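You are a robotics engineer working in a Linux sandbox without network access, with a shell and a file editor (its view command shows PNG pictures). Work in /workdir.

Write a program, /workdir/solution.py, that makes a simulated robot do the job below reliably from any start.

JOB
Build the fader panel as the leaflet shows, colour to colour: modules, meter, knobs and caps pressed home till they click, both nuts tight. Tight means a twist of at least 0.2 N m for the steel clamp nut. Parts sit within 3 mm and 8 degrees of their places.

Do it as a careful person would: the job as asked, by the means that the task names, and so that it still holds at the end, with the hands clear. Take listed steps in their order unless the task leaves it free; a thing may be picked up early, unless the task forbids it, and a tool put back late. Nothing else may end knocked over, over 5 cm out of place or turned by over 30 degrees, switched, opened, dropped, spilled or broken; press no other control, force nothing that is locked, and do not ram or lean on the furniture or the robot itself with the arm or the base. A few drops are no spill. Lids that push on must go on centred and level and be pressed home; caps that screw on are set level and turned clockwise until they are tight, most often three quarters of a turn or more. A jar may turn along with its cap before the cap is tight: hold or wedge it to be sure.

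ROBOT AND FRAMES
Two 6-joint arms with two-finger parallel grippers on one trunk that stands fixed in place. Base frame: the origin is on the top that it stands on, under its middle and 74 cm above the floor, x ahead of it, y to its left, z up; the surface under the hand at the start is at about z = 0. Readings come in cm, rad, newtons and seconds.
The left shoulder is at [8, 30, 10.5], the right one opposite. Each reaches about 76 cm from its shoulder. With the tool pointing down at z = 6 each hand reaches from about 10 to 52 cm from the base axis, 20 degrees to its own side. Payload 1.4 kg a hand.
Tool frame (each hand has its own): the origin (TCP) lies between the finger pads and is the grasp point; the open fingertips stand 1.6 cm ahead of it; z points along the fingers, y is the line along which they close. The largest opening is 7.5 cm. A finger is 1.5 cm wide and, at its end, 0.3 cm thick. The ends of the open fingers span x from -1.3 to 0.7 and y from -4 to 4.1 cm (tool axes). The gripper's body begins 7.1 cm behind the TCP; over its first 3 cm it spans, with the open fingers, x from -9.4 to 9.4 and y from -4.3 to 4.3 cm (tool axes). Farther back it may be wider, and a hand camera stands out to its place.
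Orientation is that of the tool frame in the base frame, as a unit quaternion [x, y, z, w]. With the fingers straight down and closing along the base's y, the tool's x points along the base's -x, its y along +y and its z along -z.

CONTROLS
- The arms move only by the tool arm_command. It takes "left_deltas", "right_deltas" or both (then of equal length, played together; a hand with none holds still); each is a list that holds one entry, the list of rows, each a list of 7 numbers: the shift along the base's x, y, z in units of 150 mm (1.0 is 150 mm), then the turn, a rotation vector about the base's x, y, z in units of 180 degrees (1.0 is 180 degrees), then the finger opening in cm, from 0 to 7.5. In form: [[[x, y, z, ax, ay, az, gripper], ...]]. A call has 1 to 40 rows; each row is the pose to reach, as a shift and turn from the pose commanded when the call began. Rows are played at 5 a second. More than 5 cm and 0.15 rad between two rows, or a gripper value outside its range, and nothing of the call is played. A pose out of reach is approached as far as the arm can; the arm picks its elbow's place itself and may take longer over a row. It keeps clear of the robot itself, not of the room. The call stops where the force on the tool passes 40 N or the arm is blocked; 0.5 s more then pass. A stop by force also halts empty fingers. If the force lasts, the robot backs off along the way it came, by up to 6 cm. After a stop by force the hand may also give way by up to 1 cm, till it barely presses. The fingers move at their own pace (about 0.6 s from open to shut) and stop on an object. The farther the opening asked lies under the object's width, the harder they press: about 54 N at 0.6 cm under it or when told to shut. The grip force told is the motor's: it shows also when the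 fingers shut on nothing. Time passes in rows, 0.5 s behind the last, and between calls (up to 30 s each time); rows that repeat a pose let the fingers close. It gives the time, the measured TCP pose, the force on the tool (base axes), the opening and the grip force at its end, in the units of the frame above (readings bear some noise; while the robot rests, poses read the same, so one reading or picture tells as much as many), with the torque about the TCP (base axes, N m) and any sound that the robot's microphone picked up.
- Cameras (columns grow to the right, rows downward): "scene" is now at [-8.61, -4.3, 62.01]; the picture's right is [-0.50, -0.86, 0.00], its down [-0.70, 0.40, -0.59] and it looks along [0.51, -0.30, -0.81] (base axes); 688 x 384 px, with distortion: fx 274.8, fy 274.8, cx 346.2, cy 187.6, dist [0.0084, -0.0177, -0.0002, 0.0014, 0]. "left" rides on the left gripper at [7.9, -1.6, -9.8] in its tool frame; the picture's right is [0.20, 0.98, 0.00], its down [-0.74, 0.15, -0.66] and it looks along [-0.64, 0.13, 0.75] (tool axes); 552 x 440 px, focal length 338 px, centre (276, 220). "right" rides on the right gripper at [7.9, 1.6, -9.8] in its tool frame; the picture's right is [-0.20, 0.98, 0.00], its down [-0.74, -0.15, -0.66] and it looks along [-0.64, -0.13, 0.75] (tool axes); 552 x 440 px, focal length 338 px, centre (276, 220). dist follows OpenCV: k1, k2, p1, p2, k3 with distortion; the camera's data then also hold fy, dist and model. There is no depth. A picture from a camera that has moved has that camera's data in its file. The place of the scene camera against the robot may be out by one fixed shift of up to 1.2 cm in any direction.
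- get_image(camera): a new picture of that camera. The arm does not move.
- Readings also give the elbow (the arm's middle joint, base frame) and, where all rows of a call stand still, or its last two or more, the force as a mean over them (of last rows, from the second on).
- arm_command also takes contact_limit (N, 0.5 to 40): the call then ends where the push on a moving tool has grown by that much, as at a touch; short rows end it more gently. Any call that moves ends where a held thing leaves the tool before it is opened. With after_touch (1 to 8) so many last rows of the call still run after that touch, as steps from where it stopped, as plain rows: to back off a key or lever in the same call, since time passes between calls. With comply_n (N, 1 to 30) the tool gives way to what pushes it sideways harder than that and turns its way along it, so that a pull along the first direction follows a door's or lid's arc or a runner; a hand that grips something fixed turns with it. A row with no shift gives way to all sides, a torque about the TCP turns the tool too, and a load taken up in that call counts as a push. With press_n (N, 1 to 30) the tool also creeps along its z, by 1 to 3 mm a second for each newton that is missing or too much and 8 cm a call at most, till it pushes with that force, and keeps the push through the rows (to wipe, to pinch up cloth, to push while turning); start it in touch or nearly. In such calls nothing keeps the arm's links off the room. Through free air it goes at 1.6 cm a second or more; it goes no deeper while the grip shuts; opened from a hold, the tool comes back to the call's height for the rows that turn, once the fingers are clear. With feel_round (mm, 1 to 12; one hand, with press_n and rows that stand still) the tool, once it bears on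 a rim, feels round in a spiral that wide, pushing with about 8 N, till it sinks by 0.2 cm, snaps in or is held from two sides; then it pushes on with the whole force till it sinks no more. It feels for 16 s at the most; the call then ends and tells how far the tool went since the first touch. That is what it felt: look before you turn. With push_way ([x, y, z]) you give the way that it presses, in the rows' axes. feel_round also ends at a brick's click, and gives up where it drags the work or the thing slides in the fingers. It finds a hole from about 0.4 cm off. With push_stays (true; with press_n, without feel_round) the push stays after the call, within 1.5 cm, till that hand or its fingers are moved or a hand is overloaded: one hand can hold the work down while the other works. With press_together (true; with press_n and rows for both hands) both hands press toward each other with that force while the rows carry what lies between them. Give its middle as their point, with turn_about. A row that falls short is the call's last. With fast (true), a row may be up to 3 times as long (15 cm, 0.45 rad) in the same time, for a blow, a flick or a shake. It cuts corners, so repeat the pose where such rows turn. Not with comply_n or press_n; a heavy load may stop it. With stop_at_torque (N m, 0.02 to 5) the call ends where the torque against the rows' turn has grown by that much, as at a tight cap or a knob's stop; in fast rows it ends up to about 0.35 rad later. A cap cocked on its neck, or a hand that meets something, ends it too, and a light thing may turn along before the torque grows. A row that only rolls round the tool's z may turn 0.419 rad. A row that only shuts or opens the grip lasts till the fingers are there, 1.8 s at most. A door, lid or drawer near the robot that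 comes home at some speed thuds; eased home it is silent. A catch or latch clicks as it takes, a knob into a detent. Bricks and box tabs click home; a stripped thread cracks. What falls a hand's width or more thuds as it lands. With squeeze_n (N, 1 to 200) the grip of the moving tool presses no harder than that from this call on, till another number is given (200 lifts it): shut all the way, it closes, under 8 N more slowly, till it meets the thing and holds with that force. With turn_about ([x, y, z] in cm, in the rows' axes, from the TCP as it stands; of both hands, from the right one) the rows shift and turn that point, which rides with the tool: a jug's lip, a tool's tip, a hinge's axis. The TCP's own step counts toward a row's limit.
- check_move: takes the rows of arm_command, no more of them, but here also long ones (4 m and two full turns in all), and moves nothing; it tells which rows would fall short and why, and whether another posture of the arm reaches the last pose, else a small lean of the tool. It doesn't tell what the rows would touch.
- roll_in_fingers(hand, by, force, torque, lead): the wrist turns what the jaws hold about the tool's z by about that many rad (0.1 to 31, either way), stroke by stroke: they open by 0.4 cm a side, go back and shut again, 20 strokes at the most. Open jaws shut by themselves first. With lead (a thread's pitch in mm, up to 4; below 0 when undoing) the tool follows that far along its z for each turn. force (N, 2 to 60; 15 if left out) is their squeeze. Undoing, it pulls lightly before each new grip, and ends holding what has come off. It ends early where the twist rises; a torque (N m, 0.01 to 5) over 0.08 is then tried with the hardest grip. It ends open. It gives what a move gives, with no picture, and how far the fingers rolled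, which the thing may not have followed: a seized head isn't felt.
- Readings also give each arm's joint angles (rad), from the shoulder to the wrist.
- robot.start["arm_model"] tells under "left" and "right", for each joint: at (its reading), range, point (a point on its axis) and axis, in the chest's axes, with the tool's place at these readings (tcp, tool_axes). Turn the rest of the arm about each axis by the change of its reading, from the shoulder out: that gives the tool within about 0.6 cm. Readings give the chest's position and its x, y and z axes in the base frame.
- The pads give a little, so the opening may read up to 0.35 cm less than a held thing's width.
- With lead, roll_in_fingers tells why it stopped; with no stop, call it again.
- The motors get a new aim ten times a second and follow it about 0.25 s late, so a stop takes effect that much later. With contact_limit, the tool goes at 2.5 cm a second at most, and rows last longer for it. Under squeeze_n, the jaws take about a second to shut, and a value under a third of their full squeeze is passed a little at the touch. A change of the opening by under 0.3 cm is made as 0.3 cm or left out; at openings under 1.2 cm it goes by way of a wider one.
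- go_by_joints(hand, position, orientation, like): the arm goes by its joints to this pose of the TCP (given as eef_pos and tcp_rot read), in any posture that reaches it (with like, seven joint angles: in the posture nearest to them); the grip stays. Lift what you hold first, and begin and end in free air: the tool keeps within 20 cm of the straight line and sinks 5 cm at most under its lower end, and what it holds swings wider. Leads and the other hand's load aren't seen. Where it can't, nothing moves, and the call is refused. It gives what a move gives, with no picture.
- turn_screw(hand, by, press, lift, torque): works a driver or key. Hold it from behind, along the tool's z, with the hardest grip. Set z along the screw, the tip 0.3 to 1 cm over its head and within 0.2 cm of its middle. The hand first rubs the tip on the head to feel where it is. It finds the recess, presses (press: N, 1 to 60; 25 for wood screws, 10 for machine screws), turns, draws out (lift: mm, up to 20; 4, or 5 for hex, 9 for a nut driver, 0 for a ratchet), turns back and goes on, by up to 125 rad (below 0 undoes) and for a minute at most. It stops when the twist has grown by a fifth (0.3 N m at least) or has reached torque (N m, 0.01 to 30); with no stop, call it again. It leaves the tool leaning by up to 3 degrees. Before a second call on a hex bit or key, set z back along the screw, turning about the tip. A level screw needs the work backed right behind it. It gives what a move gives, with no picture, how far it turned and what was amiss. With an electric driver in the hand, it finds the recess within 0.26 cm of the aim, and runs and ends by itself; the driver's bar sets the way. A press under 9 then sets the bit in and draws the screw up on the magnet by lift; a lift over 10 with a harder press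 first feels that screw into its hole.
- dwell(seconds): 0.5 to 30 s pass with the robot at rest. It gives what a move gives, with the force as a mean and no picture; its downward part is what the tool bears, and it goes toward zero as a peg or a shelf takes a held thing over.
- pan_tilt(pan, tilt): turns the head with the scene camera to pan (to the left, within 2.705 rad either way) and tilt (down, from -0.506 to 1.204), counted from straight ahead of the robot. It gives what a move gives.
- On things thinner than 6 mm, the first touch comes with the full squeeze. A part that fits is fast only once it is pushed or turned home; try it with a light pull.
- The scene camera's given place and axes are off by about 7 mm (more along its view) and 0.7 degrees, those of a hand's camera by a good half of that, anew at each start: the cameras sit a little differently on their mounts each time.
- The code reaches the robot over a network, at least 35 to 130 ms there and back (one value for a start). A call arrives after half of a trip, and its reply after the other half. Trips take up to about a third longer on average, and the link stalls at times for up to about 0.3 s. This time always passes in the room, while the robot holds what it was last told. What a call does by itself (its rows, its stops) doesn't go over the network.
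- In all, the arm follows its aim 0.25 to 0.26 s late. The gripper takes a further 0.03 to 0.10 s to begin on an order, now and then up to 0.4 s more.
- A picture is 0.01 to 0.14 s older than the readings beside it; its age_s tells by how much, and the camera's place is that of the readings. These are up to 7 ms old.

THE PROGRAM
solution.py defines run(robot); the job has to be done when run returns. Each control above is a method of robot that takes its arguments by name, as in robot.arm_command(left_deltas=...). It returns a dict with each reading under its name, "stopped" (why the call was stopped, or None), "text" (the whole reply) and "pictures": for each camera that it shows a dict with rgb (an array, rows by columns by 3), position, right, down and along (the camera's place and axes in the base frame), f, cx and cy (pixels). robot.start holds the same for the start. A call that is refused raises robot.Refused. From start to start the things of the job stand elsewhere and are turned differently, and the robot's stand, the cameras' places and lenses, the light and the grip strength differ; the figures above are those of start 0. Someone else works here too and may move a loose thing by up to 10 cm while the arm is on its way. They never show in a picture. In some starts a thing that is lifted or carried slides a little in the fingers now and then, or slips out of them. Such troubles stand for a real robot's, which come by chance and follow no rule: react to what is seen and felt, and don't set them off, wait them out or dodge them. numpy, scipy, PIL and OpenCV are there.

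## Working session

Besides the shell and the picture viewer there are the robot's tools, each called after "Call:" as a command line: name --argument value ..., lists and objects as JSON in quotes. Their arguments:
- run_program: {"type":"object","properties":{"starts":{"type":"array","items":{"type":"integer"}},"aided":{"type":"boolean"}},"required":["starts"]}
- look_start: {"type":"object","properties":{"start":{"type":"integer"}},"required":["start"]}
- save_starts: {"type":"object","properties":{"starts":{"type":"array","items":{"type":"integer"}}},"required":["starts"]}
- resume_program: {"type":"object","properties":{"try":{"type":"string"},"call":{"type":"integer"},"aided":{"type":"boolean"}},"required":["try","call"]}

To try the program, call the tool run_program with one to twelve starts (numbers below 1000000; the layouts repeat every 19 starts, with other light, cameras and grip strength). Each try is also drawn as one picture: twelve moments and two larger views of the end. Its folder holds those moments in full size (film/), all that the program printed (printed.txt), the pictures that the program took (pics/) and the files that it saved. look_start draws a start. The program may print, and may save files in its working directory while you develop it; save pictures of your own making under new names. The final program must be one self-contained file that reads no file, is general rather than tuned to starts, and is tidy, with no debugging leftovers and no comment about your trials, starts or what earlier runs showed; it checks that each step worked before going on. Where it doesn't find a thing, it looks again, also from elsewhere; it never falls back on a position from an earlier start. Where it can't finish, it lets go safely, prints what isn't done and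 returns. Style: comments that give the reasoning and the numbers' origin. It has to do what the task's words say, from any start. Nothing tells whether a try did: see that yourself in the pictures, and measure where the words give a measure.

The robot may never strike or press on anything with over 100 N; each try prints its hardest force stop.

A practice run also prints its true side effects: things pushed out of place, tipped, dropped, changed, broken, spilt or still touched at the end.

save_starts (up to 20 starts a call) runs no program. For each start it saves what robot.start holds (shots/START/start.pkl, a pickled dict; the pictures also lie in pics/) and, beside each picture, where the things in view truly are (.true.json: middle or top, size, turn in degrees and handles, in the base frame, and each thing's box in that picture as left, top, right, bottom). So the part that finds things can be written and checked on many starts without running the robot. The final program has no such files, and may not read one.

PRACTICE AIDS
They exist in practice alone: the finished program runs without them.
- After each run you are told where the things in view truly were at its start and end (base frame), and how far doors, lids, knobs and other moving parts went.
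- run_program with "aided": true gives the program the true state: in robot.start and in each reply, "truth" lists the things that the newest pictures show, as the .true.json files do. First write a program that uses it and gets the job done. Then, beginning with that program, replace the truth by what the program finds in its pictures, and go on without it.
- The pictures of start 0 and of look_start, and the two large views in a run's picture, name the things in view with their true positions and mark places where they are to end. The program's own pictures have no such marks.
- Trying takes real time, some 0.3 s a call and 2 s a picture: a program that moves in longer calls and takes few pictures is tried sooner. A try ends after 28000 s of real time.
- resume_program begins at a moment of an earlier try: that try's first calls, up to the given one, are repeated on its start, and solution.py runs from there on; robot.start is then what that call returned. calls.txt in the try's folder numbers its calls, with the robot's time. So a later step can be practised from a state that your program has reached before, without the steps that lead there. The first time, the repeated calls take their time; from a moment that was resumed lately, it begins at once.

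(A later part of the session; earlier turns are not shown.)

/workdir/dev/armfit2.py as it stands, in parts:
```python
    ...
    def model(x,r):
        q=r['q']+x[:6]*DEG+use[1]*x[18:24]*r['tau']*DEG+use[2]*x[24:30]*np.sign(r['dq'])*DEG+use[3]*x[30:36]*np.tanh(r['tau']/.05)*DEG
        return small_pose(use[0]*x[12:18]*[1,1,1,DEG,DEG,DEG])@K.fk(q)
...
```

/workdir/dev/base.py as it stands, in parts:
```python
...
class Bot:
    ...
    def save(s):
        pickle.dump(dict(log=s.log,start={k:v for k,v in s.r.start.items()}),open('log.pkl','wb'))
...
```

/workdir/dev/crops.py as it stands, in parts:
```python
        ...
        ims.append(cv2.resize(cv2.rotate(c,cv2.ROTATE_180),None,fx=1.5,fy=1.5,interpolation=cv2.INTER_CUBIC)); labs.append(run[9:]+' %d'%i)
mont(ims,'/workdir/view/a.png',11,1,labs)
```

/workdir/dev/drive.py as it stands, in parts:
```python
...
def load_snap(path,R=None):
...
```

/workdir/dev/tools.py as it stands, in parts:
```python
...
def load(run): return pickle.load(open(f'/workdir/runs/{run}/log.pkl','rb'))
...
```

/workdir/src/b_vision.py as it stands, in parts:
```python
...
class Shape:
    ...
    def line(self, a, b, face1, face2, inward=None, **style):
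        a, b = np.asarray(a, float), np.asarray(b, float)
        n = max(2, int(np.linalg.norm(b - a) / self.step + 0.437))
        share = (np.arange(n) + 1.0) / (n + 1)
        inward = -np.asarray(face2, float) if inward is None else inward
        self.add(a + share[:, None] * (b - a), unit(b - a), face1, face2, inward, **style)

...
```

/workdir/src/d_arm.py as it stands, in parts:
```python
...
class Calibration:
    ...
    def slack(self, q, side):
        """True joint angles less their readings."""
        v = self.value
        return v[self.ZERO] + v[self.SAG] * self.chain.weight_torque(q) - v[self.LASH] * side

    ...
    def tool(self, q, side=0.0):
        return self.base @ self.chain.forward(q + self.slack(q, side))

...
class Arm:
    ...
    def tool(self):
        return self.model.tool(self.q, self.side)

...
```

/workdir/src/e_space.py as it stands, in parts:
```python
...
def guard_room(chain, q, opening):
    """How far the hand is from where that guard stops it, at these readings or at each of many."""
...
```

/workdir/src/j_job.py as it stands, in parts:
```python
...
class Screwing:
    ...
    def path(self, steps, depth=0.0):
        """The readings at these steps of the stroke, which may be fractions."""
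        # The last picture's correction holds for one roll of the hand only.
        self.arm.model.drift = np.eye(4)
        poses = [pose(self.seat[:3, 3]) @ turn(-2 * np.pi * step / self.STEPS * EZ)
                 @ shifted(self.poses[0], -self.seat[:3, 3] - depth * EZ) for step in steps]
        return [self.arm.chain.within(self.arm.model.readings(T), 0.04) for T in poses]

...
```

```bash
cd /workdir; f(){ echo "--- $1 $2..$3"; awk -v a=$2 -v b=$3 '$1>=a && $1<=b' runs/$1/dev.txt | cut -c1-${4:-190}; }; f 037_start26 1205 1260 | grep -v ' look '; f 037_start32 805 925 260| grep -v ' look ';  f 037_start32 1160 1225 260| grep -v ' look '
```

```text
--- 037_start26 1205..1260
1208 1556s   aim 5.2 1.75 [-0.41 -0.04] [-1.99  1.12  0.21]
1212 1559s   aim 0.8 0.59 [0.05 0.01] [-0.19  0.22 -1.43]
1214 1561s  ## dip fader cap [-0.03 -0.03 -0.63] -0.61 [-0.77  1.72 -1.38] [-1.8 -0.3  3.4] -0.06
1215 1562s    ! arm_command None ['heard: snap']
1215 1562s   press 13 [ 1.   1.9 16.7]
1217 1563s  ## home fader cap right [ 0.   -0.01 -0.03] -0.03 [ 0.23  0.35 -1.25] cam [-0.01 -0.01  0.03] -0.06
1222 1568s  confirm yellow fader cap 0.96 55 [ 0.    0.   -0.02] [ 0.31 -0.22 -1.08]
1222 1568s ===== blue fader cap cpu 101
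1222 1568s  plan blue fader cap [ 51.33 -49.47   1.13] 24 0.24 False ('right', False, 6.1, 20, 2.5)
1223 1578s   fell short [ 0.   -0.01  0.04 -0.12  0.01 -0.  ]
1225 1583s   fell short [ 0.   -0.01  0.04 -0.11  0.01 -0.  ]
1227 1588s   fell short [ 0.   -0.01  0.02 -0.11  0.01 -0.  ]
1227 1588s TROUBLE the right arm doesn't get there
1227 1588s  plan blue fader cap [ 51.33 -49.47   1.13] 24 0.24 False ('right', False, 8.5, 20, 2.5)
1229 1595s   fell short [-0.    0.    0.03 -0.11  0.   -0.  ]
1231 1600s   fell short [-0.   -0.    0.03 -0.13  0.    0.  ]
1233 1606s   fell short [ 0.   -0.02  0.04 -0.1   0.01 -0.  ]
1233 1606s TROUBLE the right arm doesn't get there
1233 1606s  plan blue fader cap [ 51.33 -49.47   1.13] 24 0.24 False ('right', False, 10.3, 37, 2.5)
1237 1613s  plan blue fader cap [ 50.99 -49.55   1.44] 148 0.47 False ('right', False, 23.6, 37, 2.5)
1240 1622s  plan blue fader cap [ 51.35 -49.71   1.14] 24 0.37 True ('right', False, 10.4, 37, 2.5)
1243 1631s  plan blue fader cap [ 51.06 -49.58   1.3 ] 29 0.24 True ('right', False, 11.8, 37, 2.0999999999999996)
1247 1636s  at pick [-0.1   0.09 -0.05] [ 2.5 -2.2  2.3]
1248 1638s  gripped 1.35 1.4
1255 1648s  lay down at [ 36.38 -41.43   2.11] 27 4.0
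--- 037_start32 805..925
808 1086s   aim 0.9 0.82 [-0.05 -0.  ] [0.44 0.53 0.67]
810 1087s  ## dip knob [-0.03  0.01 -0.55] -0.55 [0.01 0.91 0.76] [-1.2 -1.9  0.6] -0.1
811 1089s    ! arm_command None ['heard: snap']
811 1089s   press 13 [ 2.9  1.2 16.5]
813 1090s  ## home knob right [-0.02  0.04 -0.1 ] -0.1 [0.16 0.33 0.17] cam [0.02 0.   0.11] -0.1
818 1094s  confirm blue knob 0.68 27 [0.01 0.   0.1 ] [ 0.81 -0.09  0.  ]
818 1094s ===== green knob cpu 63
818 1094s  plan green knob [43.37  7.77  1.83] 0 0.07 True ('right', True, 1.1, 6, 3.2)
819 1104s   fell short [ 0.   -0.01  0.01 -0.16  0.    0.01]
821 1108s   fell short [ 0.    0.01 -0.01 -0.16  0.   -0.01]
823 1114s   fell short [ 0.   -0.02 -0.01 -0.17  0.    0.01]
823 1114s TROUBLE the right arm doesn't get there
823 1114s  plan green knob [43.37  7.77  1.83] 0 0.07 True ('right', True, 1.9, 18, 3.2)
827 1123s  plan green knob [43.61  7.99  1.82] 0 0.12 True ('right', True, 1.6, 18, 3.2)
829 1126s     rest [  0.  -8.  17. -23.  -2.  -6.]
833 1129s  at pick [-0.22 -0.16 -0.22] [-1.1 -2.5 -0.9]
834 1130s  gripped 1.5 1.6
839 1138s   aim 1.7 1.39 [-0.07 -0.08] [-1.82  3.87  0.19]
841 1139s   aim 1.5 0.92 [-0.08 -0.05] [-1.63  3.9  -0.16]
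846 1143s   aim 1.1 0.91 [-0.06 -0.02] [-1.59  3.82 -0.36]
848 1144s  ## dip knob [-0.11 -0.02 -0.61] -0.61 [-1.56  4.63 -0.15] [-1.6 -0.8 -0.6] -0.14
849 1145s    ! arm_command None ['heard: snap']
849 1145s   press 13 [ 3.1  0.5 14.5]
851 1146s  ## home knob right [-0.14 -0.03  0.08] 0.08 [-0.31  1.22 -0.14] cam [ 0.02 -0.01 -0.16] -0.14
856 1150s  confirm green knob 0.86 56 [0.   0.01 0.03] [ 0.52 -0.61  0.02]
856 1150s ===== red fader cap cpu 65
856 1150s  plan red fader cap [ 9.57 15.31  0.63] 0 0.04 True ('right', True, 0.2, 0, 3.0)
859 1158s  plan red fader cap [ 9.43 15.09  0.72] 0 0.03 True ('right', True, 0.0, 0, 3.0)
860 1159s    ! arm_command None ["right hand out of reach, approached as far as the arm can: row 1 (row 1: the arm would meet the robot's body; short by 0.5 cm and 0.017 rad)"]
862 1160s    ! arm_command None ["right hand out of reach, approached as far as the arm can: row 1 (row 1: the arm would meet the robot's body; short by 3.1 cm and 0.017 rad)"]
864 1161s    ! arm_command None ["right hand out of reach, approached as far as the arm can: row 1 (row 1: the arm would meet the robot's body; short by 3.0 cm and 0.017 rad)"]
866 1162s    ! arm_command None ["right hand out of reach, approached as far as the arm can: row 1 (row 1: the arm would meet the robot's body; short by 3.0 cm and 0.017 rad)"]
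866 1162s  at pick [0.13 0.02 3.05] [1.1 4.9 1.6]
871 1165s TROUBLE the fingers didn't get the red fader cap as planned
871 1165s  inspect [ 9.43 15.09  0.72]
871 1165s  sweep 0 [ 9.43 15.09  0.72]
878 1180s  plan red fader cap [ 9.33 15.03  0.63] 0 0.03 True ('right', True, 1.3, 0, 3.0)
884 1195s  plan red fader cap [ 9.52 15.12  0.73] 0 0.03 True ('right', True, 1.2, 0, 3.0)
885 1196s    ! arm_command None ["right hand out of reach, approached as far as the arm can: row 1 (row 1: the arm would meet the robot's body; short by 0.7 cm and 0.017 rad)"]
887 1197s    ! arm_command None ["right hand out of reach, approached as far as the arm can: row 1 (row 1: the arm would meet the robot's body; short by 3.3 cm and 0.035 rad)"]
889 1198s    ! arm_command None ["right hand out of reach, approached as far as the arm can: row 1 (row 1: the arm would meet the robot's body; short by 3.4 cm and 0.035 rad)"]
891 1199s    ! arm_command None ["right hand out of reach, approached as far as the arm can: row 1 (row 1: the arm would meet the robot's body; short by 3.2 cm and 0.035 rad)"]
891 1199s  at pick [-0.19 -0.09  3.13] [0.1 4.7 0.1]
897 1204s TROUBLE the fingers didn't get the red fader cap as planned
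897 1204s  inspect [ 9.52 15.12  0.73]
902 1210s  plan red fader cap [ 9.31 15.03  0.63] 0 0.02 True ('right', True, 1.4, 6, 4.0)
903 1217s    ! arm_command None ['right hand out of reach, approached as far as the arm can: row 23 (row 23: the arm would meet the other arm; short by 0.7 cm and 0.017 rad)']
903 1217s   fell short [-0.06 -0.01 -0.11  0.11 -0.01 -0.05]
905 1219s    ! arm_command None ['right hand out of reach, approached as far as the arm can: row 2 (row 2: the arm would meet the other arm; short by 2.3 cm and 0.052 rad)']
905 1219s   fell short [-0.06 -0.01 -0.14  0.13 -0.01 -0.05]
907 1220s    ! arm_command None ['right hand out of reach, approached as far as the arm can: row 1 (row 1: the arm would meet the other arm; short by 1.8 cm and 0.035 rad)']
907 1220s   fell short [-0.06 -0.01 -0.15  0.14 -0.01 -0.05]
907 1220s TROUBLE the right arm doesn't get there
907 1220s  plan red fader cap [ 9.31 15.03  0.63] 0 0.02 True ('left', True, 1.5, 12, 3.0)
911 1231s    ! arm_command None ["left hand out of reach, approached as far as the arm can: row 16 (row 16: the arm would meet the robot's body; short by 0.5 cm and 0.0 rad)"]
911 1231s   fell short [ 0.   -0.   -0.05  0.07 -0.   -0.  ]
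914 1236s  plan red fader cap [ 9.19 15.25  0.63] 0 0.02 True ('left', True, 1.5, 12, 3.0)
918 1241s  at pick [0.02 0.02 0.06] [-0.1 -1.8 -0.7]
919 1242s  gripped 1.35 1.4
925 1254s   aim 4.2 1.98 [0.04 0.33] [2.42 1.54 0.36]
--- 037_start32 1160..1225
1162 1572s  plan yellow keycap [ 51.76 -48.9    0.96] 33 0.4 True ('right', False, 6.0, 12, 3.5)
1165 1582s  plan yellow keycap [ 51.79 -49.01   1.23] 33 0.34 True ('right', False, 5.8, 12, 3.5)
1170 1589s  at pick [-0.57  0.28  0.45] [ 2.  -1.9  6.1]
1174 1593s TROUBLE the fingers didn't get the yellow keycap as planned
1174 1593s  inspect [ 51.79 -49.01   1.23]
1177 1600s  plan yellow keycap [ 51.9  -48.92   1.18] 33 0.39 False ('right', False, 7.2, 12, 3.5)
1180 1609s  plan yellow keycap [ 51.92 -48.88   1.19] 33 0.31 True ('right', False, 7.0, 12, 3.5)
1185 1617s  at pick [-0.3   0.15 -0.35] [ 4.  -1.3  1.5]
1186 1618s  gripped 1.85 1.9
1190 1625s  put back -0.5690747292651734
1196 1631s  plan yellow keycap [ 51.71 -48.94   1.04] 33 0.26 False ('right', False, 7.0, 12, 3.5)
1198 1638s  plan yellow keycap [ 51.78 -48.72   1.1 ] 33 0.26 False ('right', False, 7.0, 12, 3.5)
1201 1648s   fell short [ 0.    0.    0.   -0.08 -0.   -0.  ]
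1202 1652s   fell short [-0.   -0.01  0.04 -0.07 -0.    0.  ]
1203 1657s   fell short [ 0.    0.01 -0.01 -0.08  0.    0.  ]
1203 1657s TROUBLE the right arm doesn't get there
1203 1657s  plan yellow keycap [ 51.78 -48.72   1.1 ] 33 0.26 False ('right', False, 7.1, 12, 3.5)
1206 1666s  plan yellow keycap [ 51.93 -48.56   1.21] 33 0.28 False ('right', False, 7.0, 12, 3.5)
1209 1678s  plan yellow keycap [ 51.69 -48.98   0.95] 32 0.3 False ('right', False, 7.5, 12, 3.0)
1212 1689s  plan yellow keycap [ 51.87 -48.53   0.98] 33 0.29 True ('right', False, 7.1, 12, 3.5)
1215 1698s  plan yellow keycap [ 51.88 -48.57   1.2 ] 33 0.27 True ('right', False, 7.0, 12, 3.5)
1221 1707s  at pick [0.02 0.04 0.  ] [ 2.  -1.2  0.9]
1222 1708s  gripped 1.85 1.9
```

```bash
cd /workdir; cat dev/t_m.py; cat > dev/t_short.py <<'EOF'
import sys,pickle; sys.path[:0]=['/workdir/dev','/workdir/src']
from drive import *
def moves(run):
    out=[]
    with open(f'/workdir/runs/{run}/moves.pkl','rb') as f:
        while True:
            try: out.append(pickle.load(f))
            except EOFError: return out
if __name__=='__main__':
    run=sys.argv[1]; a,b=int(sys.argv[2]),int(sys.argv[3])
    import glob
    job=load_snap(sorted(glob.glob(f'/workdir/runs/{run}/snap_*.pkl'),key=lambda p:abs(int(p.split('_')[-1][:-4])-a))[0])
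    np.set_printoptions(precision=3)
    for m in moves(run):
        if a<=m['n']<=b:
            arm=job.arms[m['hand']=='right']
            print(m['n'],m['hand'],len(m['aims']),'aim',m['aims'][-1],'q1',m['q1'],'F',m['force'],'tcp',arm.model.tool(m['q1'])[:3,3],'guard',round(float(guard_room(arm.chain,m['q1'],3.0)),1))
    print(job.arms[1].chain.range.T)
EOF
python3 dev/t_short.py 037_start32 817 830; python3 dev/t_short.py 037_start26 1221 1238; python3 dev/t_short.py 037_start32 1198 1205
```

```text
import sys,pickle; sys.path[:0]=['/workdir/dev','/workdir/src']
import numpy as np
np.set_printoptions(precision=3,suppress=True,linewidth=200)
run,a,b=sys.argv[1],int(sys.argv[2]),int(sys.argv[3])
with open(f'/workdir/runs/{run}/moves.pkl','rb') as f:
    while True:
        try: m=pickle.load(f)
        except EOFError: break
        if a<=m['n']<=b: print(m['n'],m['hand'],len(m['aims']),'aim',m['aims'][-1],'q1',m['q1'],'lead',m['aims'][-1]-m['q1'],m['force'],m['stopped'],m['o'])
818 right 41 aim [0.729 1.075 0.42  1.511 1.468 1.956] q1 [0.723 1.054 0.449 1.337 1.459 1.951] F [-4.6 -4.5 -3. ] tcp [45.89  10.054  7.581] guard 18.2
820 right 18 aim [0.729 1.075 0.42  1.511 1.468 1.933] q1 [0.723 1.066 0.426 1.337 1.459 1.939] F [-2.8 -2.2 -2.1] tcp [46.074 10.252  7.632] guard 18.3
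822 right 22 aim [0.729 1.075 0.42  1.511 1.468 1.956] q1 [0.723 1.045 0.431 1.33  1.457 1.95 ] F [-3.8 -3.9 -2.6] tcp [46.17  10.372  8.684] guard 18.3
824 right 28 aim [0.848 1.021 0.518 1.208 1.713 0.46 ] q1 [0.843 1.    0.527 1.213 1.721 0.469] F [-3.97 -4.96 -1.65] tcp [42.732  7.747  6.717] guard 18.1
827 right 5 aim [0.827 0.998 0.655 1.072 1.64  0.199] q1 [0.834 1.018 0.651 1.082 1.651 0.209] F [4.4  5.73 1.88] tcp [43.173  7.694  2.74 ] guard 18.8
830 right 1 aim [0.834 1.016 0.629 1.084 1.637 0.21 ] q1 [0.836 1.016 0.654 1.079 1.648 0.211] F [ 1.4  1.9 -0.1] tcp [43.069  7.822  2.764] guard 18.8
[[-2.583 -1.536  0.035 -1.536  0.035 -2.059]
 [ 3.019  2.059  3.054  1.536  3.107  2.059]]
1222 right 40 aim [-0.453  1.059  0.507  1.433  1.271 -0.937] q1 [-0.456  1.033  0.529  1.328  1.262 -0.927] F [-5.1  2.  -1.3] tcp [ 53.398 -51.246   5.524] guard 18.4
1224 right 17 aim [-0.457  1.059  0.507  1.433  1.271 -0.927] q1 [-0.457  1.037  0.536  1.333  1.262 -0.927] F [-4.8  3.8 -0.9] tcp [ 53.142 -51.172   5.143] guard 18.3
1226 right 21 aim [-0.453  1.059  0.507  1.433  1.271 -0.927] q1 [-0.457  1.031  0.51   1.332  1.262 -0.927] F [-0.2  0.4  0.4] tcp [ 53.597 -51.405   6.111] guard 18.3
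1228 right 17 aim [-0.457  1.059  0.507  1.433  1.271 -0.927] q1 [-0.459  1.047  0.52   1.337  1.26  -0.927] F [ 2.2 -0.5 -0.5] tcp [ 53.247 -51.299   5.068] guard 18.2
1230 right 17 aim [-0.459  1.059  0.507  1.433  1.271 -0.915] q1 [-0.459  1.04   0.522  1.321  1.26  -0.923] F [-7.4  3.5 -2.6] tcp [ 53.579 -51.455   5.38 ] guard 18.4
1232 right 21 aim [-0.453  1.059  0.507  1.433  1.271 -0.937] q1 [-0.457  1.025  0.531  1.342  1.262 -0.929] F [-0.3  0.4  0.5] tcp [ 53.077 -51.15    5.842] guard 18.2
1234 right 18 aim [-0.555  0.682  1.171  0.915  0.993 -0.912] q1 [-0.552  0.712  1.168  0.918  1.011 -0.918] F [ 5.06 -3.52  0.54] tcp [ 50.926 -50.559   5.316] guard 24.4
1237 right 25 aim [-0.326  0.543  1.261  1.12   1.642  0.214] q1 [-0.33   0.576  1.246  1.129  1.635  0.204] F [ 5.26 -1.99  1.17] tcp [ 45.251 -43.584   7.622] guard 17.5
[[-2.583 -1.536  0.035 -1.536  0.035 -2.059]
 [ 3.019  2.059  3.054  1.536  3.107  2.059]]
1198 right 25 aim [-0.525  0.88   0.763  1.475  1.438 -1.871] q1 [-0.518  0.86   0.773  1.389  1.445 -1.864] F [-6.3   3.69 -2.79] tcp [ 49.181 -56.837   7.249] guard 17.7
1201 right 17 aim [-0.526  0.88   0.781  1.44   1.438 -1.871] q1 [-0.52   0.846  0.81   1.395  1.443 -1.862] F [-5.4  3.6 -1.8] tcp [ 48.401 -56.471   6.923] guard 17.6
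1202 right 21 aim [-0.526  0.884  0.756  1.44   1.438 -1.87 ] q1 [-0.518  0.867  0.763  1.386  1.449 -1.861] F [-3.9  2.9 -1.7] tcp [ 49.354 -57.014   7.199] guard 17.7
1203 right 25 aim [-0.376  0.778  0.923  1.113  1.493 -0.475] q1 [-0.382  0.819  0.895  1.133  1.482 -0.483] F [ 5.85 -2.84  1.03] tcp [ 51.992 -48.787   6.044] guard 18.0
[[-2.583 -1.536  0.035 -1.536  0.035 -2.059]
 [ 3.019  2.059  3.054  1.536  3.107  2.059]]
```

```bash
cd /workdir; cat > dev/t_short2.py <<'EOF'
import sys,pickle,glob; sys.path[:0]=['/workdir/dev','/workdir/src']
from t_short import *
import matplotlib; matplotlib.use('Agg'); import matplotlib.pyplot as plt
rows=[]
for d in sorted(glob.glob('/workdir/runs/03[47]_*')):
    for m in moves(d.split('/')[-1]):
        if m['free'] and not m['stopped'] and np.abs(m['aims'][-1]-m['q1'])[[0,1,2,4,5]].max()<0.05:
            rows.append(np.r_[m['aims'][-1],m['q1'],m['hand']=='right',m['q0']])
r=np.array(rows); lead=r[:,3]-r[:,9]
fig,ax=plt.subplots(2,3,figsize=(15,9))
big=r[:,3]>1.25
for a,(k,n) in zip(ax.flat,[(r[:,1],'J2'),(r[:,2],'J3'),(r[:,4],'J5'),(r[:,5],'J6'),(r[:,1]+r[:,2]+r[:,9],'pitch')]):
    s=a.scatter(k[big],r[big,9],c=np.clip(lead[big],0,.08),s=8+200*np.clip(lead[big]-.02,0,1),cmap='jet'); a.set_xlabel(n); a.set_ylabel('J4 read')
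ax[1,2].scatter(r[:,3],lead,s=4)
plt.tight_layout(); plt.savefig('/workdir/view/a.png',dpi=80)
np.set_printoptions(precision=2)
print(np.c_[r[lead>.045][:,6:13],lead[lead>.045]])
EOF
python3 dev/t_short2.py
```

```text
Traceback (most recent call last):
  File "/workdir/dev/t_short2.py", line 3, in <module>
    import matplotlib; matplotlib.use('Agg'); import matplotlib.pyplot as plt
    ^^^^^^^^^^^^^^^^^
ModuleNotFoundError: No module named 'matplotlib'
```

```bash
cd /workdir; cat > dev/t_short2.py <<'EOF'
import sys,pickle,glob; sys.path[:0]=['/workdir/dev','/workdir/src']
from t_short import *
rows=[];names=[]
for d in sorted(glob.glob('/workdir/runs/03[47]_*')):
    for m in moves(d.split('/')[-1]):
        if m['free'] and not m['stopped'] and np.abs(m['aims'][-1]-m['q1'])[[0,1,2,4,5]].max()<0.05:
            rows.append(np.r_[m['aims'][-1],m['q1'],m['hand']=='right',m['q0']]); names.append((d.split('/')[-1],m['n']))
r=np.array(rows); lead=r[:,3]-r[:,9]
np.set_printoptions(precision=2)
for i in np.flatnonzero(lead>.04): print(names[i],r[i,6:13],round(lead[i],3))
print('fine, J4>1.36 and J3<0.9')
for i in np.flatnonzero((lead<.04)&(r[:,9]>1.36)&(r[:,8]<0.9)): print(names[i],r[i,6:13],round(lead[i],3))
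ok=(lead<.04)&(r[:,9]>1.42)
print(ok.sum(), np.sort(r[ok,11]), np.sort(r[ok,10]))
EOF
python3 dev/t_short2.py | cut -c1-220 | head -150
```

```text
('037_start26', 1222) [-0.46  1.03  0.53  1.33  1.26 -0.93  1.  ] 0.105
('037_start26', 1224) [-0.46  1.04  0.54  1.33  1.26 -0.93  1.  ] 0.1
('037_start26', 1226) [-0.46  1.03  0.51  1.33  1.26 -0.93  1.  ] 0.101
('037_start26', 1228) [-0.46  1.05  0.52  1.34  1.26 -0.93  1.  ] 0.096
('037_start26', 1230) [-0.46  1.04  0.52  1.32  1.26 -0.92  1.  ] 0.112
('037_start26', 1232) [-0.46  1.02  0.53  1.34  1.26 -0.93  1.  ] 0.091
('037_start32', 818) [0.72 1.05 0.45 1.34 1.46 1.95 1.  ] 0.174
('037_start32', 820) [0.72 1.07 0.43 1.34 1.46 1.94 1.  ] 0.174
('037_start32', 822) [0.72 1.04 0.43 1.33 1.46 1.95 1.  ] 0.181
('037_start32', 1198) [-0.52  0.86  0.77  1.39  1.45 -1.86  1.  ] 0.086
('037_start32', 1201) [-0.52  0.85  0.81  1.4   1.44 -1.86  1.  ] 0.045
('037_start32', 1202) [-0.52  0.87  0.76  1.39  1.45 -1.86  1.  ] 0.054
fine, J4>1.36 and J3<0.9
('034_start20', 16) [1.22 0.8  0.74 1.46 1.74 0.92 0.  ] -0.007
('034_start20', 162) [ 1.02  0.92  0.55  1.47  1.41 -0.57  1.  ] -0.003
('034_start20', 170) [ 1.02  0.98  0.51  1.49  1.42 -0.57  1.  ] 0.003
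('034_start20', 352) [0.78 0.77 0.81 1.48 1.75 1.48 0.  ] 0.003
('034_start20', 354) [0.79 0.83 0.82 1.46 1.75 1.48 0.  ] -0.012
('034_start20', 356) [0.79 0.82 0.82 1.45 1.75 1.48 0.  ] -0.017
('034_start20', 357) [0.79 0.82 0.83 1.45 1.75 1.48 0.  ] -0.018
('034_start20', 400) [0.78 0.84 0.81 1.48 1.75 1.48 0.  ] -0.002
('034_start20', 405) [ 0.81  0.78  0.81  1.46  1.33 -1.35  0.  ] -0.006
('034_start20', 562) [0.78 0.76 0.82 1.48 1.75 1.49 0.  ] -0.001
('034_start20', 564) [0.78 0.82 0.83 1.45 1.75 1.47 0.  ] -0.007
('034_start20', 584) [0.77 0.76 0.82 1.46 1.63 1.46 0.  ] -0.008
('034_start20', 585) [0.78 0.77 0.82 1.47 1.76 1.49 0.  ] 0.006
('034_start20', 587) [0.78 0.83 0.82 1.46 1.75 1.48 0.  ] -0.011
('034_start20', 600) [0.77 0.84 0.68 1.43 1.76 0.95 0.  ] 0.027
('034_start20', 602) [0.78 0.77 0.82 1.47 1.75 1.49 0.  ] 0.012
('034_start20', 604) [0.78 0.84 0.81 1.46 1.76 1.48 0.  ] -0.013
('034_start20', 606) [0.78 0.83 0.79 1.48 1.74 1.48 0.  ] -0.001
('034_start20', 607) [0.78 0.84 0.79 1.48 1.74 1.48 0.  ] -0.026
('034_start20', 621) [0.78 0.84 0.8  1.47 1.74 1.47 0.  ] -0.003
('034_start20', 635) [0.78 0.84 0.8  1.47 1.75 1.47 0.  ] -0.003
('034_start20', 649) [0.78 0.83 0.81 1.47 1.74 1.48 0.  ] -0.003
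('034_start20', 676) [0.78 0.83 0.81 1.47 1.75 1.48 0.  ] -0.003
('034_start20', 698) [0.78 0.83 0.82 1.47 1.75 1.48 0.  ] -0.003
('034_start20', 708) [0.78 0.82 0.75 1.45 1.72 1.12 0.  ] 0.002
('034_start20', 875) [0.64 1.04 0.54 1.45 1.33 1.94 1.  ] -0.002
('034_start20', 878) [0.64 1.07 0.64 1.38 1.33 1.92 1.  ] -0.031
('034_start20', 882) [0.64 1.07 0.55 1.44 1.32 1.93 1.  ] -0.015
('034_start20', 1143) [ 1.33  0.81  0.84  1.44  1.66 -1.78  0.  ] -0.002
('034_start20', 1147) [ 1.33  0.82  0.84  1.44  1.66 -1.76  0.  ] -0.004
('034_start20', 1148) [ 1.33  0.82  0.84  1.44  1.66 -1.78  0.  ] 0.001
('034_start20', 1149) [ 1.33  0.82  0.84  1.44  1.66 -1.76  0.  ] -0.007
('034_start20', 1150) [ 1.33  0.82  0.84  1.44  1.66 -1.76  0.  ] -0.005
('034_start20', 1152) [ 1.33  0.82  0.84  1.44  1.66 -1.77  0.  ] -0.005
('034_start20', 1153) [ 1.33  0.82  0.84  1.44  1.66 -1.77  0.  ] -0.005
('034_start20', 1162) [ 1.33  0.81  0.81  1.46  1.66 -1.76  0.  ] 0.02
('034_start22', 15) [ 1.17  0.97  0.45  1.43  1.52 -0.2   0.  ] 0.018
('034_start22', 87) [-0.76  0.68  0.83  1.45  1.21  0.83  1.  ] 0.012
('034_start22', 419) [-0.56  0.96  0.65  1.46  1.68 -1.85  1.  ] 0.015
('034_start22', 532) [-0.57  0.95  0.68  1.45  1.68 -1.85  1.  ] -0.007
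('034_start22', 539) [-0.56  0.97  0.68  1.45  1.68 -1.85  1.  ] 0.006
('034_start22', 815) [0.88 0.96 0.64 1.48 1.45 1.96 1.  ] 0.012
('034_start22', 824) [0.88 0.95 0.69 1.44 1.44 1.95 1.  ] 0.013
('034_start22', 882) [0.34 0.91 0.73 1.39 1.54 0.34 0.  ] -0.019
('034_start22', 1066) [-0.68  0.83  0.87  1.42  1.57 -1.61  1.  ] -0.005
('034_start22', 1108) [ 1.38  0.87  0.77  1.43  1.73 -1.76  0.  ] -0.005
('034_start22', 1112) [ 1.38  0.89  0.76  1.43  1.73 -1.75  0.  ] 0.001
('034_start22', 1113) [ 1.38  0.88  0.76  1.43  1.73 -1.77  0.  ] -0.0
('034_start22', 1114) [ 1.38  0.88  0.76  1.43  1.73 -1.76  0.  ] 0.002
('034_start22', 1115) [ 1.38  0.89  0.76  1.43  1.73 -1.75  0.  ] -0.0
('034_start22', 1117) [ 1.38  0.89  0.76  1.43  1.73 -1.77  0.  ] -0.003
('034_start22', 1118) [ 1.38  0.89  0.76  1.43  1.73 -1.77  0.  ] 0.001
('034_start22', 1119) [ 1.38  0.89  0.76  1.43  1.74 -1.78  0.  ] -0.0
('034_start22', 1120) [ 1.38  0.89  0.76  1.43  1.74 -1.78  0.  ] -0.0
('034_start22', 1129) [ 1.38  0.86  0.73  1.46  1.74 -1.77  0.  ] 0.015
('034_start22', 1184) [ 0.73  0.9   0.73  1.46  1.55 -1.43  1.  ] -0.011
('034_start22', 1194) [ 0.73  0.91  0.75  1.46  1.55 -1.44  1.  ] 0.016
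('034_start23', 187) [ 1.04  0.92  0.54  1.45  1.47 -0.55  0.  ] 0.009
('034_start23', 190) [ 1.04  0.92  0.55  1.44  1.48 -0.55  0.  ] -0.012
('034_start23', 191) [ 1.04  0.92  0.54  1.43  1.48 -0.55  0.  ] -0.011
('034_start23', 192) [ 1.04  0.92  0.56  1.43  1.48 -0.55  0.  ] -0.002
('034_start23', 193) [ 1.04  0.92  0.53  1.43  1.48 -0.55  0.  ] 0.002
('034_start23', 195) [ 1.04  0.91  0.58  1.42  1.48 -0.55  0.  ] 0.007
('034_start23', 196) [ 1.04  0.91  0.56  1.42  1.48 -0.55  0.  ] 0.001
('034_start23', 197) [ 1.04  0.91  0.57  1.42  1.48 -0.55  0.  ] -0.001
('034_start23', 198) [ 1.04  0.91  0.57  1.42  1.48 -0.55  0.  ] 0.001
('034_start23', 200) [ 1.04  0.91  0.57  1.42  1.48 -0.55  0.  ] -0.0
('034_start23', 201) [ 1.04  0.91  0.57  1.42  1.48 -0.55  0.  ] 0.004
('034_start23', 202) [ 1.04  0.91  0.56  1.42  1.48 -0.55  0.  ] -0.002
('034_start23', 208) [ 1.04  0.93  0.56  1.42  1.48 -0.55  0.  ] 0.003
('034_start23', 209) [ 1.04  0.92  0.55  1.42  1.48 -0.55  0.  ] 0.002
('034_start23', 210) [ 1.04  0.92  0.57  1.42  1.48 -0.55  0.  ] -0.0
('034_start23', 211) [ 1.04  0.89  0.6   1.41  1.48 -0.55  0.  ] 0.009
('034_start23', 213) [ 1.04  0.89  0.6   1.4   1.48 -0.55  0.  ] -0.01
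('034_start23', 226) [ 1.03  0.91  0.52  1.44  1.47 -0.56  0.  ] 0.01
('034_start23', 232) [0.96 0.79 0.78 1.46 1.74 0.92 1.  ] 0.015
('034_start23', 240) [0.95 0.81 0.83 1.42 1.72 0.91 1.  ] 0.02
('034_start23', 332) [ 0.51  0.83  0.86  1.39  1.58 -0.58  0.  ] 0.005
('034_start23', 342) [ 0.5   0.84  0.86  1.37  1.59 -0.58  0.  ] 0.013
('034_start24', 184) [0.93 0.72 0.9  1.42 1.75 0.82 0.  ] -0.015
('034_start24', 273) [ 0.58  0.92  0.67  1.43  1.37 -0.98  1.  ] -0.003
('034_start24', 281) [ 0.58  0.92  0.71  1.41  1.37 -0.97  1.  ] 0.019
('034_start24', 854) [ 0.92  0.92  0.58  1.39  1.38 -0.73  0.  ] -0.011
('034_start24', 883) [ 0.91  0.93  0.53  1.4   1.38 -0.73  0.  ] -0.007
('034_start24', 981) [-0.35  0.96  0.65  1.39  1.71  0.9   1.  ] -0.008
('034_start25', 10) [1.43 0.8  0.83 1.41 2.04 1.33 0.  ] -0.01
('034_start25', 166) [ 1.03  0.95  0.51  1.48  1.44 -0.59  1.  ] -0.003
('034_start25', 176) [ 1.03  0.98  0.5   1.48  1.44 -0.58  1.  ] 0.002
('034_start25', 470) [ 0.68  0.76  0.85  1.48  1.53 -0.2   1.  ] 0.012
('034_start25', 830) [0.94 0.94 0.54 1.36 1.57 0.21 0.  ] -0.01
('034_start25', 1048) [-0.54  0.91  0.73  1.42  1.6   0.39  1.  ] -0.017
('034_start25', 1084) [0.57 0.88 0.76 1.41 1.59 0.62 0.  ] -0.014
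('034_start25', 1093) [0.57 0.87 0.8  1.38 1.59 0.63 0.  ] 0.009
('034_start25', 1161) [ 1.32  0.81  0.83  1.46  1.65 -1.77  0.  ] -0.001
('034_start25', 1164) [ 1.32  0.83  0.83  1.46  1.64 -1.77  0.  ] 0.002
('034_start25', 1165) [ 1.32  0.84  0.81  1.46  1.64 -1.77  0.  ] 0.002
('034_start25', 1166) [ 1.32  0.84  0.81  1.46  1.64 -1.74  0.  ] 0.002
('034_start25', 1167) [ 1.32  0.84  0.81  1.46  1.64 -1.73  0.  ] 0.002
('034_start25', 1175) [ 1.32  0.81  0.83  1.45  1.65 -1.74  0.  ] 0.009
('034_start25', 1258) [ 1.44  0.99  0.59  1.47  1.95 -1.66  0.  ] -0.0
('034_start25', 1261) [ 1.44  1.02  0.6   1.46  1.95 -1.67  0.  ] -0.016
('034_start25', 1262) [ 1.44  1.    0.62  1.46  1.95 -1.69  0.  ] 0.004
('034_start25', 1263) [ 1.44  1.    0.59  1.45  1.95 -1.68  0.  ] 0.003
('034_start25', 1264) [ 1.44  1.    0.61  1.45  1.95 -1.67  0.  ] -0.003
('034_start25', 1265) [ 1.44  1.    0.62  1.45  1.95 -1.67  0.  ] -0.001
('034_start25', 1267) [ 1.44  1.    0.62  1.45  1.95 -1.67  0.  ] 0.001
('034_start25', 1268) [ 1.44  1.01  0.59  1.45  1.95 -1.67  0.  ] 0.001
('034_start25', 1269) [ 1.44  1.01  0.6   1.45  1.95 -1.67  0.  ] -0.005
('034_start25', 1270) [ 1.44  1.01  0.62  1.45  1.95 -1.65  0.  ] 0.003
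('034_start25', 1272) [ 1.44  1.01  0.6   1.45  1.95 -1.68  0.  ] -0.005
('034_start25', 1273) [ 1.44  1.02  0.58  1.46  1.95 -1.67  0.  ] -0.008
('034_start25', 1274) [ 1.44  1.02  0.57  1.48  1.95 -1.66  0.  ] -0.017
('034_start25', 1275) [ 1.44  1.02  0.58  1.48  1.95 -1.67  0.  ] 0.0
('034_start25', 1277) [ 1.44  1.02  0.57  1.48  1.95 -1.67  0.  ] -0.002
('034_start25', 1278) [ 1.44  1.03  0.58  1.48  1.95 -1.65  0.  ] -0.002
('034_start25', 1279) [ 1.44  1.03  0.59  1.47  1.95 -1.67  0.  ] 0.0
('034_start25', 1280) [ 1.44  1.02  0.58  1.47  1.95 -1.67  0.  ] 0.0
('034_start25', 1293) [ 1.44  1.02  0.58  1.48  1.96 -1.66  0.  ] -0.002
('034_start25', 1295) [ 1.44  1.03  0.58  1.48  1.96 -1.67  0.  ] -0.002
('034_start25', 1296) [ 1.44  1.02  0.57  1.48  1.96 -1.68  0.  ] -0.011
('034_start25', 1297) [ 1.44  1.03  0.57  1.48  1.96 -1.68  0.  ] 0.0
('034_start25', 1298) [ 1.44  1.03  0.58  1.48  1.96 -1.67  0.  ] 0.003
('034_start25', 1300) [ 1.44  1.01  0.62  1.47  1.96 -1.69  0.  ] 0.007
('034_start25', 1301) [ 1.44  1.01  0.59  1.46  1.96 -1.67  0.  ] 0.002
('034_start25', 1302) [ 1.44  1.02  0.59  1.47  1.96 -1.67  0.  ] -0.004
('034_start25', 1303) [ 1.44  1.03  0.6   1.46  1.96 -1.66  0.  ] 0.003
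('034_start25', 1305) [ 1.44  1.02  0.59  1.46  1.96 -1.67  0.  ] -0.004
('034_start25', 1306) [ 1.44  1.02  0.58  1.47  1.96 -1.65  0.  ] -0.005
('034_start25', 1307) [ 1.44  1.03  0.58  1.47  1.96 -1.65  0.  ] -0.004
('034_start25', 1318) [ 1.44  1.02  0.54  1.49  1.97 -1.65  0.  ] -0.0
('034_start26', 15) [1.44 0.84 0.76 1.44 2.04 1.34 0.  ] -0.008
('034_start26', 24) [1.27 0.77 0.8  1.41 1.76 0.88 0.  ] -0.001
('034_start26', 164) [1.04 0.91 0.54 1.47 1.75 0.95 1.  ] 0.001
('034_start26', 363) [0.8  0.86 0.67 1.44 1.66 0.45 0.  ] -0.009
('034_start26', 476) [ 0.82  0.81  0.76  1.47  1.37 -1.43  0.  ] -0.002
('034_start26', 620) [0.81 0.84 0.69 1.43 1.67 0.46 0.  ] 0.009
('034_start26', 718) [ 0.82  0.87  0.65  1.47  1.4  -0.83  0.  ] 0.019
```

```bash
cd /workdir; grep -h calibrated runs/037_start{26,32}/dev.txt runs/034_start{20,22,25}/dev.txt; cat > dev/t_short3.py <<'EOF'
import sys,pickle,glob; sys.path[:0]=['/workdir/dev','/workdir/src']
from t_short import *
rows=[]
for d in sorted(glob.glob('/workdir/runs/0[23][479]_*')):
    snaps=sorted(glob.glob(d+'/snap_*.pkl'),key=lambda p:int(p.split('_')[-1][:-4]))
    if not snaps or not os.path.exists(d+'/moves.pkl'): continue
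    try: job=load_snap(snaps[-1])
    except Exception as e: continue
    for m in moves(d.split('/')[-1]):
        if m['free'] and not m['stopped'] and np.abs(m['aims'][-1]-m['q1'])[[0,1,2,4,5]].max()<0.05:
            arm=job.arms[m['hand']=='right']; t=m['q1']+arm.model.slack(m['q1'],0)
            rows.append(np.r_[t[3:],m['aims'][-1][3]-m['q1'][3],m['hand']=='right',int(d.split('start')[1]),m['q1'][3]])
r=np.array(rows); np.save('/tmp/j4.npy',r); print(len(r))
print(r[r[:,3]>.04])
im=np.full((900,1300,3),255,np.uint8)
for h in (0,1):
  for t in r[(r[:,0]>1.3)&(r[:,4]==h)]:
    x=int(650+t[2]*280); y=int(440-(t[0]-1.3)*1200)+450*h
    c=(0,0,255) if t[3]>.04 else tuple(int(v) for v in cv2.applyColorMap(np.uint8([[np.clip((t[1]-1.0)/1.2*255,0,255)]]),cv2.COLORMAP_WINTER)[0,0])
    cv2.circle(im,(x,y),6 if t[3]>.04 else 2,c,-1)
  for v in (1.3,1.4,1.5,1.6): y=int(440-(v-1.3)*1200)+450*h; cv2.line(im,(0,y),(1300,y),(200,200,200)); cv2.putText(im,str(v),(0,y),0,.5,(0,0,0))
cv2.imwrite('/workdir/view/a.png',im)
EOF
python3 dev/t_short3.py
```

```text
27 40s calibrated left [ 0.2   0.06 -0.5 ] [ 0.23 -0.23 -0.21  0.36  0.55  4.32] [-0.27 -0.12 -0.34]
67 116s calibrated right [ 0.05  0.05 -0.23] [-0.39 -0.02  0.85  3.26 -0.54  4.92] [ 1.2  -0.81 -0.53]
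25 41s calibrated left [-0.2   0.2  -0.25] [ 0.31  0.36 -0.69 -0.21  1.62 -2.36] [-0.41 -1.11 -0.6 ]
69 123s calibrated right [-0.25  0.12  0.13] [-0.36  0.02  0.95  3.98  0.43  5.06] [ 1.97 -1.13 -0.3 ]
27 42s calibrated left [ 0.58 -0.03 -0.75] [-0.06  0.56  0.78 -0.88  0.96 -2.51] [ 1.    0.93 -0.05]
69 119s calibrated right [-0.06 -0.47  0.33] [ 0.27  0.2   0.02 -0.9   1.86  2.14] [ 0.75  1.06 -0.34]
26 36s calibrated left [ 0.16  0.29 -0.1 ] [ 0.3   0.09 -0.56  1.99  3.31 -0.03] [-0.52 -1.09 -0.76]
62 100s calibrated right [-0.16 -0.   -0.38] [ 0.34  0.    0.27  0.15  0.64 -1.07] [-0.34 -0.4  -0.34]
25 40s calibrated left [-0.01  0.18  0.09] [-0.15 -0.25 -0.04 -0.37  1.46 -3.01] [-0.19 -0.07 -0.36]
64 108s calibrated right [ 0.59  0.35 -0.2 ] [ 0.5  -0.32 -0.19  0.19  1.08  3.47] [ 0.41  0.1  -0.53]
8818
[[ 1.42  1.78  0.87  0.05  0.    0.    1.42]
 [ 1.41  1.76  1.46  0.05  0.    2.    1.39]
 [ 1.38  1.76  1.46  0.07  0.    2.    1.36]
 [ 1.36  1.76  1.46  0.08  0.    2.    1.34]
 [ 1.4   1.76  1.46  0.06  0.    2.    1.38]
 [ 1.37  1.76  1.47  0.09  0.    2.    1.34]
 [ 1.34  1.76  1.47  0.08  0.    2.    1.32]
 [ 1.4   1.77  1.47  0.05  0.    2.    1.38]
 [ 1.36  1.76  1.47  0.1   0.    2.    1.34]
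 [ 1.33  1.76  1.47  0.09  0.    2.    1.31]
 [ 1.39  1.77  1.46  0.06  0.    2.    1.37]
 [ 1.46  1.42  1.64  0.05  0.    4.    1.4 ]
 [ 1.37  1.77  1.31  0.07  0.    7.    1.37]
 [ 1.39  1.77  1.31  0.05  0.    7.    1.39]
 [ 1.33  1.77  1.31  0.07  0.    7.    1.33]
 [ 1.4   1.78  1.32  0.07  0.    7.    1.4 ]
 [ 1.35  1.77  1.32  0.05  0.    7.    1.35]
 [ 1.5   1.06 -0.39  0.05  1.    8.    1.42]
 [ 1.39  1.25 -0.84  0.11  1.   26.    1.33]
 [ 1.39  1.25 -0.84  0.1   1.   26.    1.33]
 [ 1.39  1.25 -0.84  0.1   1.   26.    1.33]
 [ 1.4   1.24 -0.84  0.1   1.   26.    1.34]
 [ 1.38  1.24 -0.84  0.11  1.   26.    1.32]
 [ 1.4   1.25 -0.84  0.09  1.   26.    1.34]
 [ 1.43  1.47  2.05  0.17  1.   32.    1.34]
 [ 1.43  1.47  2.04  0.17  1.   32.    1.34]
 [ 1.43  1.47  2.05  0.18  1.   32.    1.33]
 [ 1.48  1.45 -1.77  0.09  1.   32.    1.39]
 [ 1.49  1.44 -1.77  0.05  1.   32.    1.4 ]
 [ 1.48  1.45 -1.76  0.05  1.   32.    1.39]]
```

View /workdir/view/a.png

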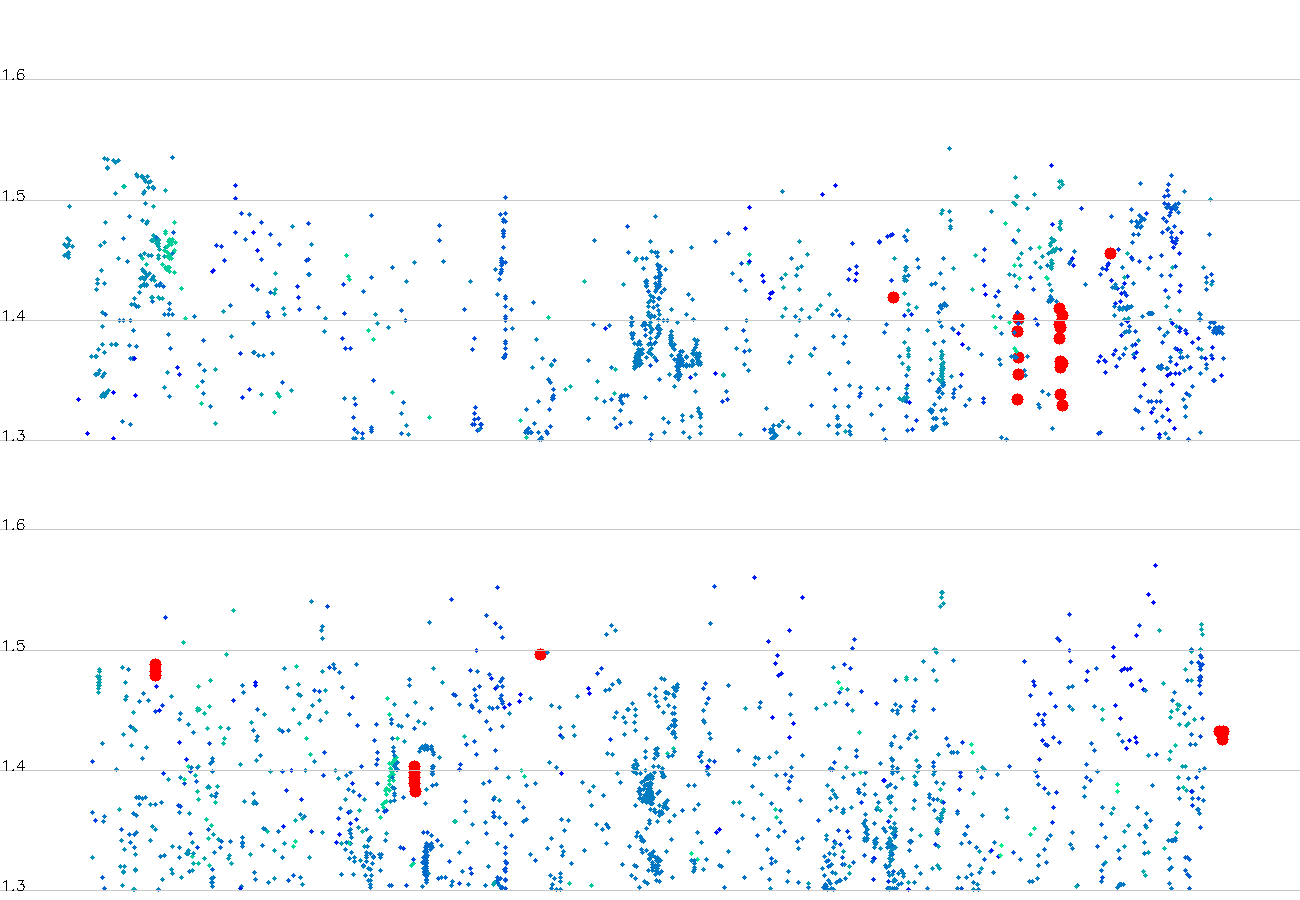

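```bash
cd /workdir; cat > dev/t_short4.py <<'EOF'
import sys,pickle,glob; sys.path[:0]=['/workdir/dev','/workdir/src']
from t_short import *
np.set_printoptions(precision=3)
for run,ns in (('037_start32',(818,820,1198,1201)),('037_start26',(1222,1224))):
    for m in moves(run):
        if m['n'] in ns:
            print(run,m['n'],'q0',m['q0'],'q1',m['q1'],'dt',round(m['t1']-m['t0'],1),len(m['aims']))
            print(m['aims'][-9:,1:4].T)
EOF
python3 dev/t_short4.py; sed -n 817,827p runs/037_start32/calls.txt
```

```text
037_start32 818 q0 [ 0.77   0.356  1.588  1.278  1.836 -1.134] q1 [0.723 1.054 0.449 1.337 1.459 1.951] dt 9.1 41
[[0.908 0.913 0.921 0.94  0.972 1.005 1.037 1.061 1.075]
 [0.515 0.507 0.506 0.5   0.483 0.465 0.448 0.431 0.42 ]
 [1.454 1.454 1.456 1.461 1.472 1.484 1.495 1.505 1.511]]
037_start32 820 q0 [0.723 1.073 0.464 1.34  1.463 1.953] q1 [0.723 1.066 0.426 1.337 1.459 1.939] dt 4.2 18
[[0.924 0.92  0.918 0.965 0.989 1.013 1.037 1.061 1.075]
 [0.523 0.53  0.533 0.497 0.481 0.464 0.448 0.431 0.42 ]
 [1.422 1.449 1.462 1.465 1.475 1.485 1.495 1.505 1.511]]
037_start32 1198 q0 [-0.387  0.805  0.929  1.117  1.494 -0.487] q1 [-0.518  0.86   0.773  1.389  1.445 -1.864] dt 10.6 25
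[[0.783 0.78  0.779 0.779 0.842 0.852 0.861 0.871 0.88 ]
 [0.775 0.78  0.784 0.786 0.767 0.766 0.765 0.764 0.763]
 [1.457 1.465 1.471 1.474 1.474 1.474 1.475 1.475 1.475]]
037_start32 1201 q0 [-0.518  0.86   0.773  1.389  1.445 -1.864] q1 [-0.52   0.846  0.81   1.395  1.443 -1.862] dt 4.0 17
[[0.763 0.75  0.737 0.799 0.817 0.835 0.853 0.87  0.88 ]
 [0.736 0.758 0.78  0.781 0.781 0.781 0.781 0.781 0.781]
 [1.446 1.444 1.442 1.442 1.442 1.44  1.44  1.44  1.44 ]]
037_start26 1222 q0 [0.649 0.148 1.749 1.183 1.553 0.588] q1 [-0.456  1.033  0.529  1.328  1.262 -0.927] dt 10.2 40
[[0.919 0.934 0.942 0.96  0.985 1.01  1.035 1.052 1.059]
 [0.479 0.474 0.5   0.474 0.499 0.501 0.503 0.503 0.507]
 [1.457 1.463 1.463 1.463 1.442 1.44  1.438 1.436 1.433]]
037_start26 1224 q0 [-0.457  1.031  0.524  1.319  1.26  -0.927] q1 [-0.457  1.037  0.536  1.333  1.262 -0.927] dt 4.0 17
[[0.937 0.936 0.934 0.984 1.001 1.018 1.035 1.052 1.059]
 [0.485 0.483 0.481 0.478 0.478 0.478 0.478 0.503 0.507]
 [1.42  1.44  1.46  1.462 1.441 1.44  1.438 1.436 1.433]]
817 1094.4 s dwell
818 1094.5 s get_image
819 1103.5 s arm_command
820 1104.3 s go_by_joints
821 1108.5 s arm_command
822 1109.4 s go_by_joints
823 1114.4 s arm_command
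824 1115.5 s go_by_joints
825 1121.7 s arm_command
826 1122.8 s dwell
827 1122.8 s get_image
```

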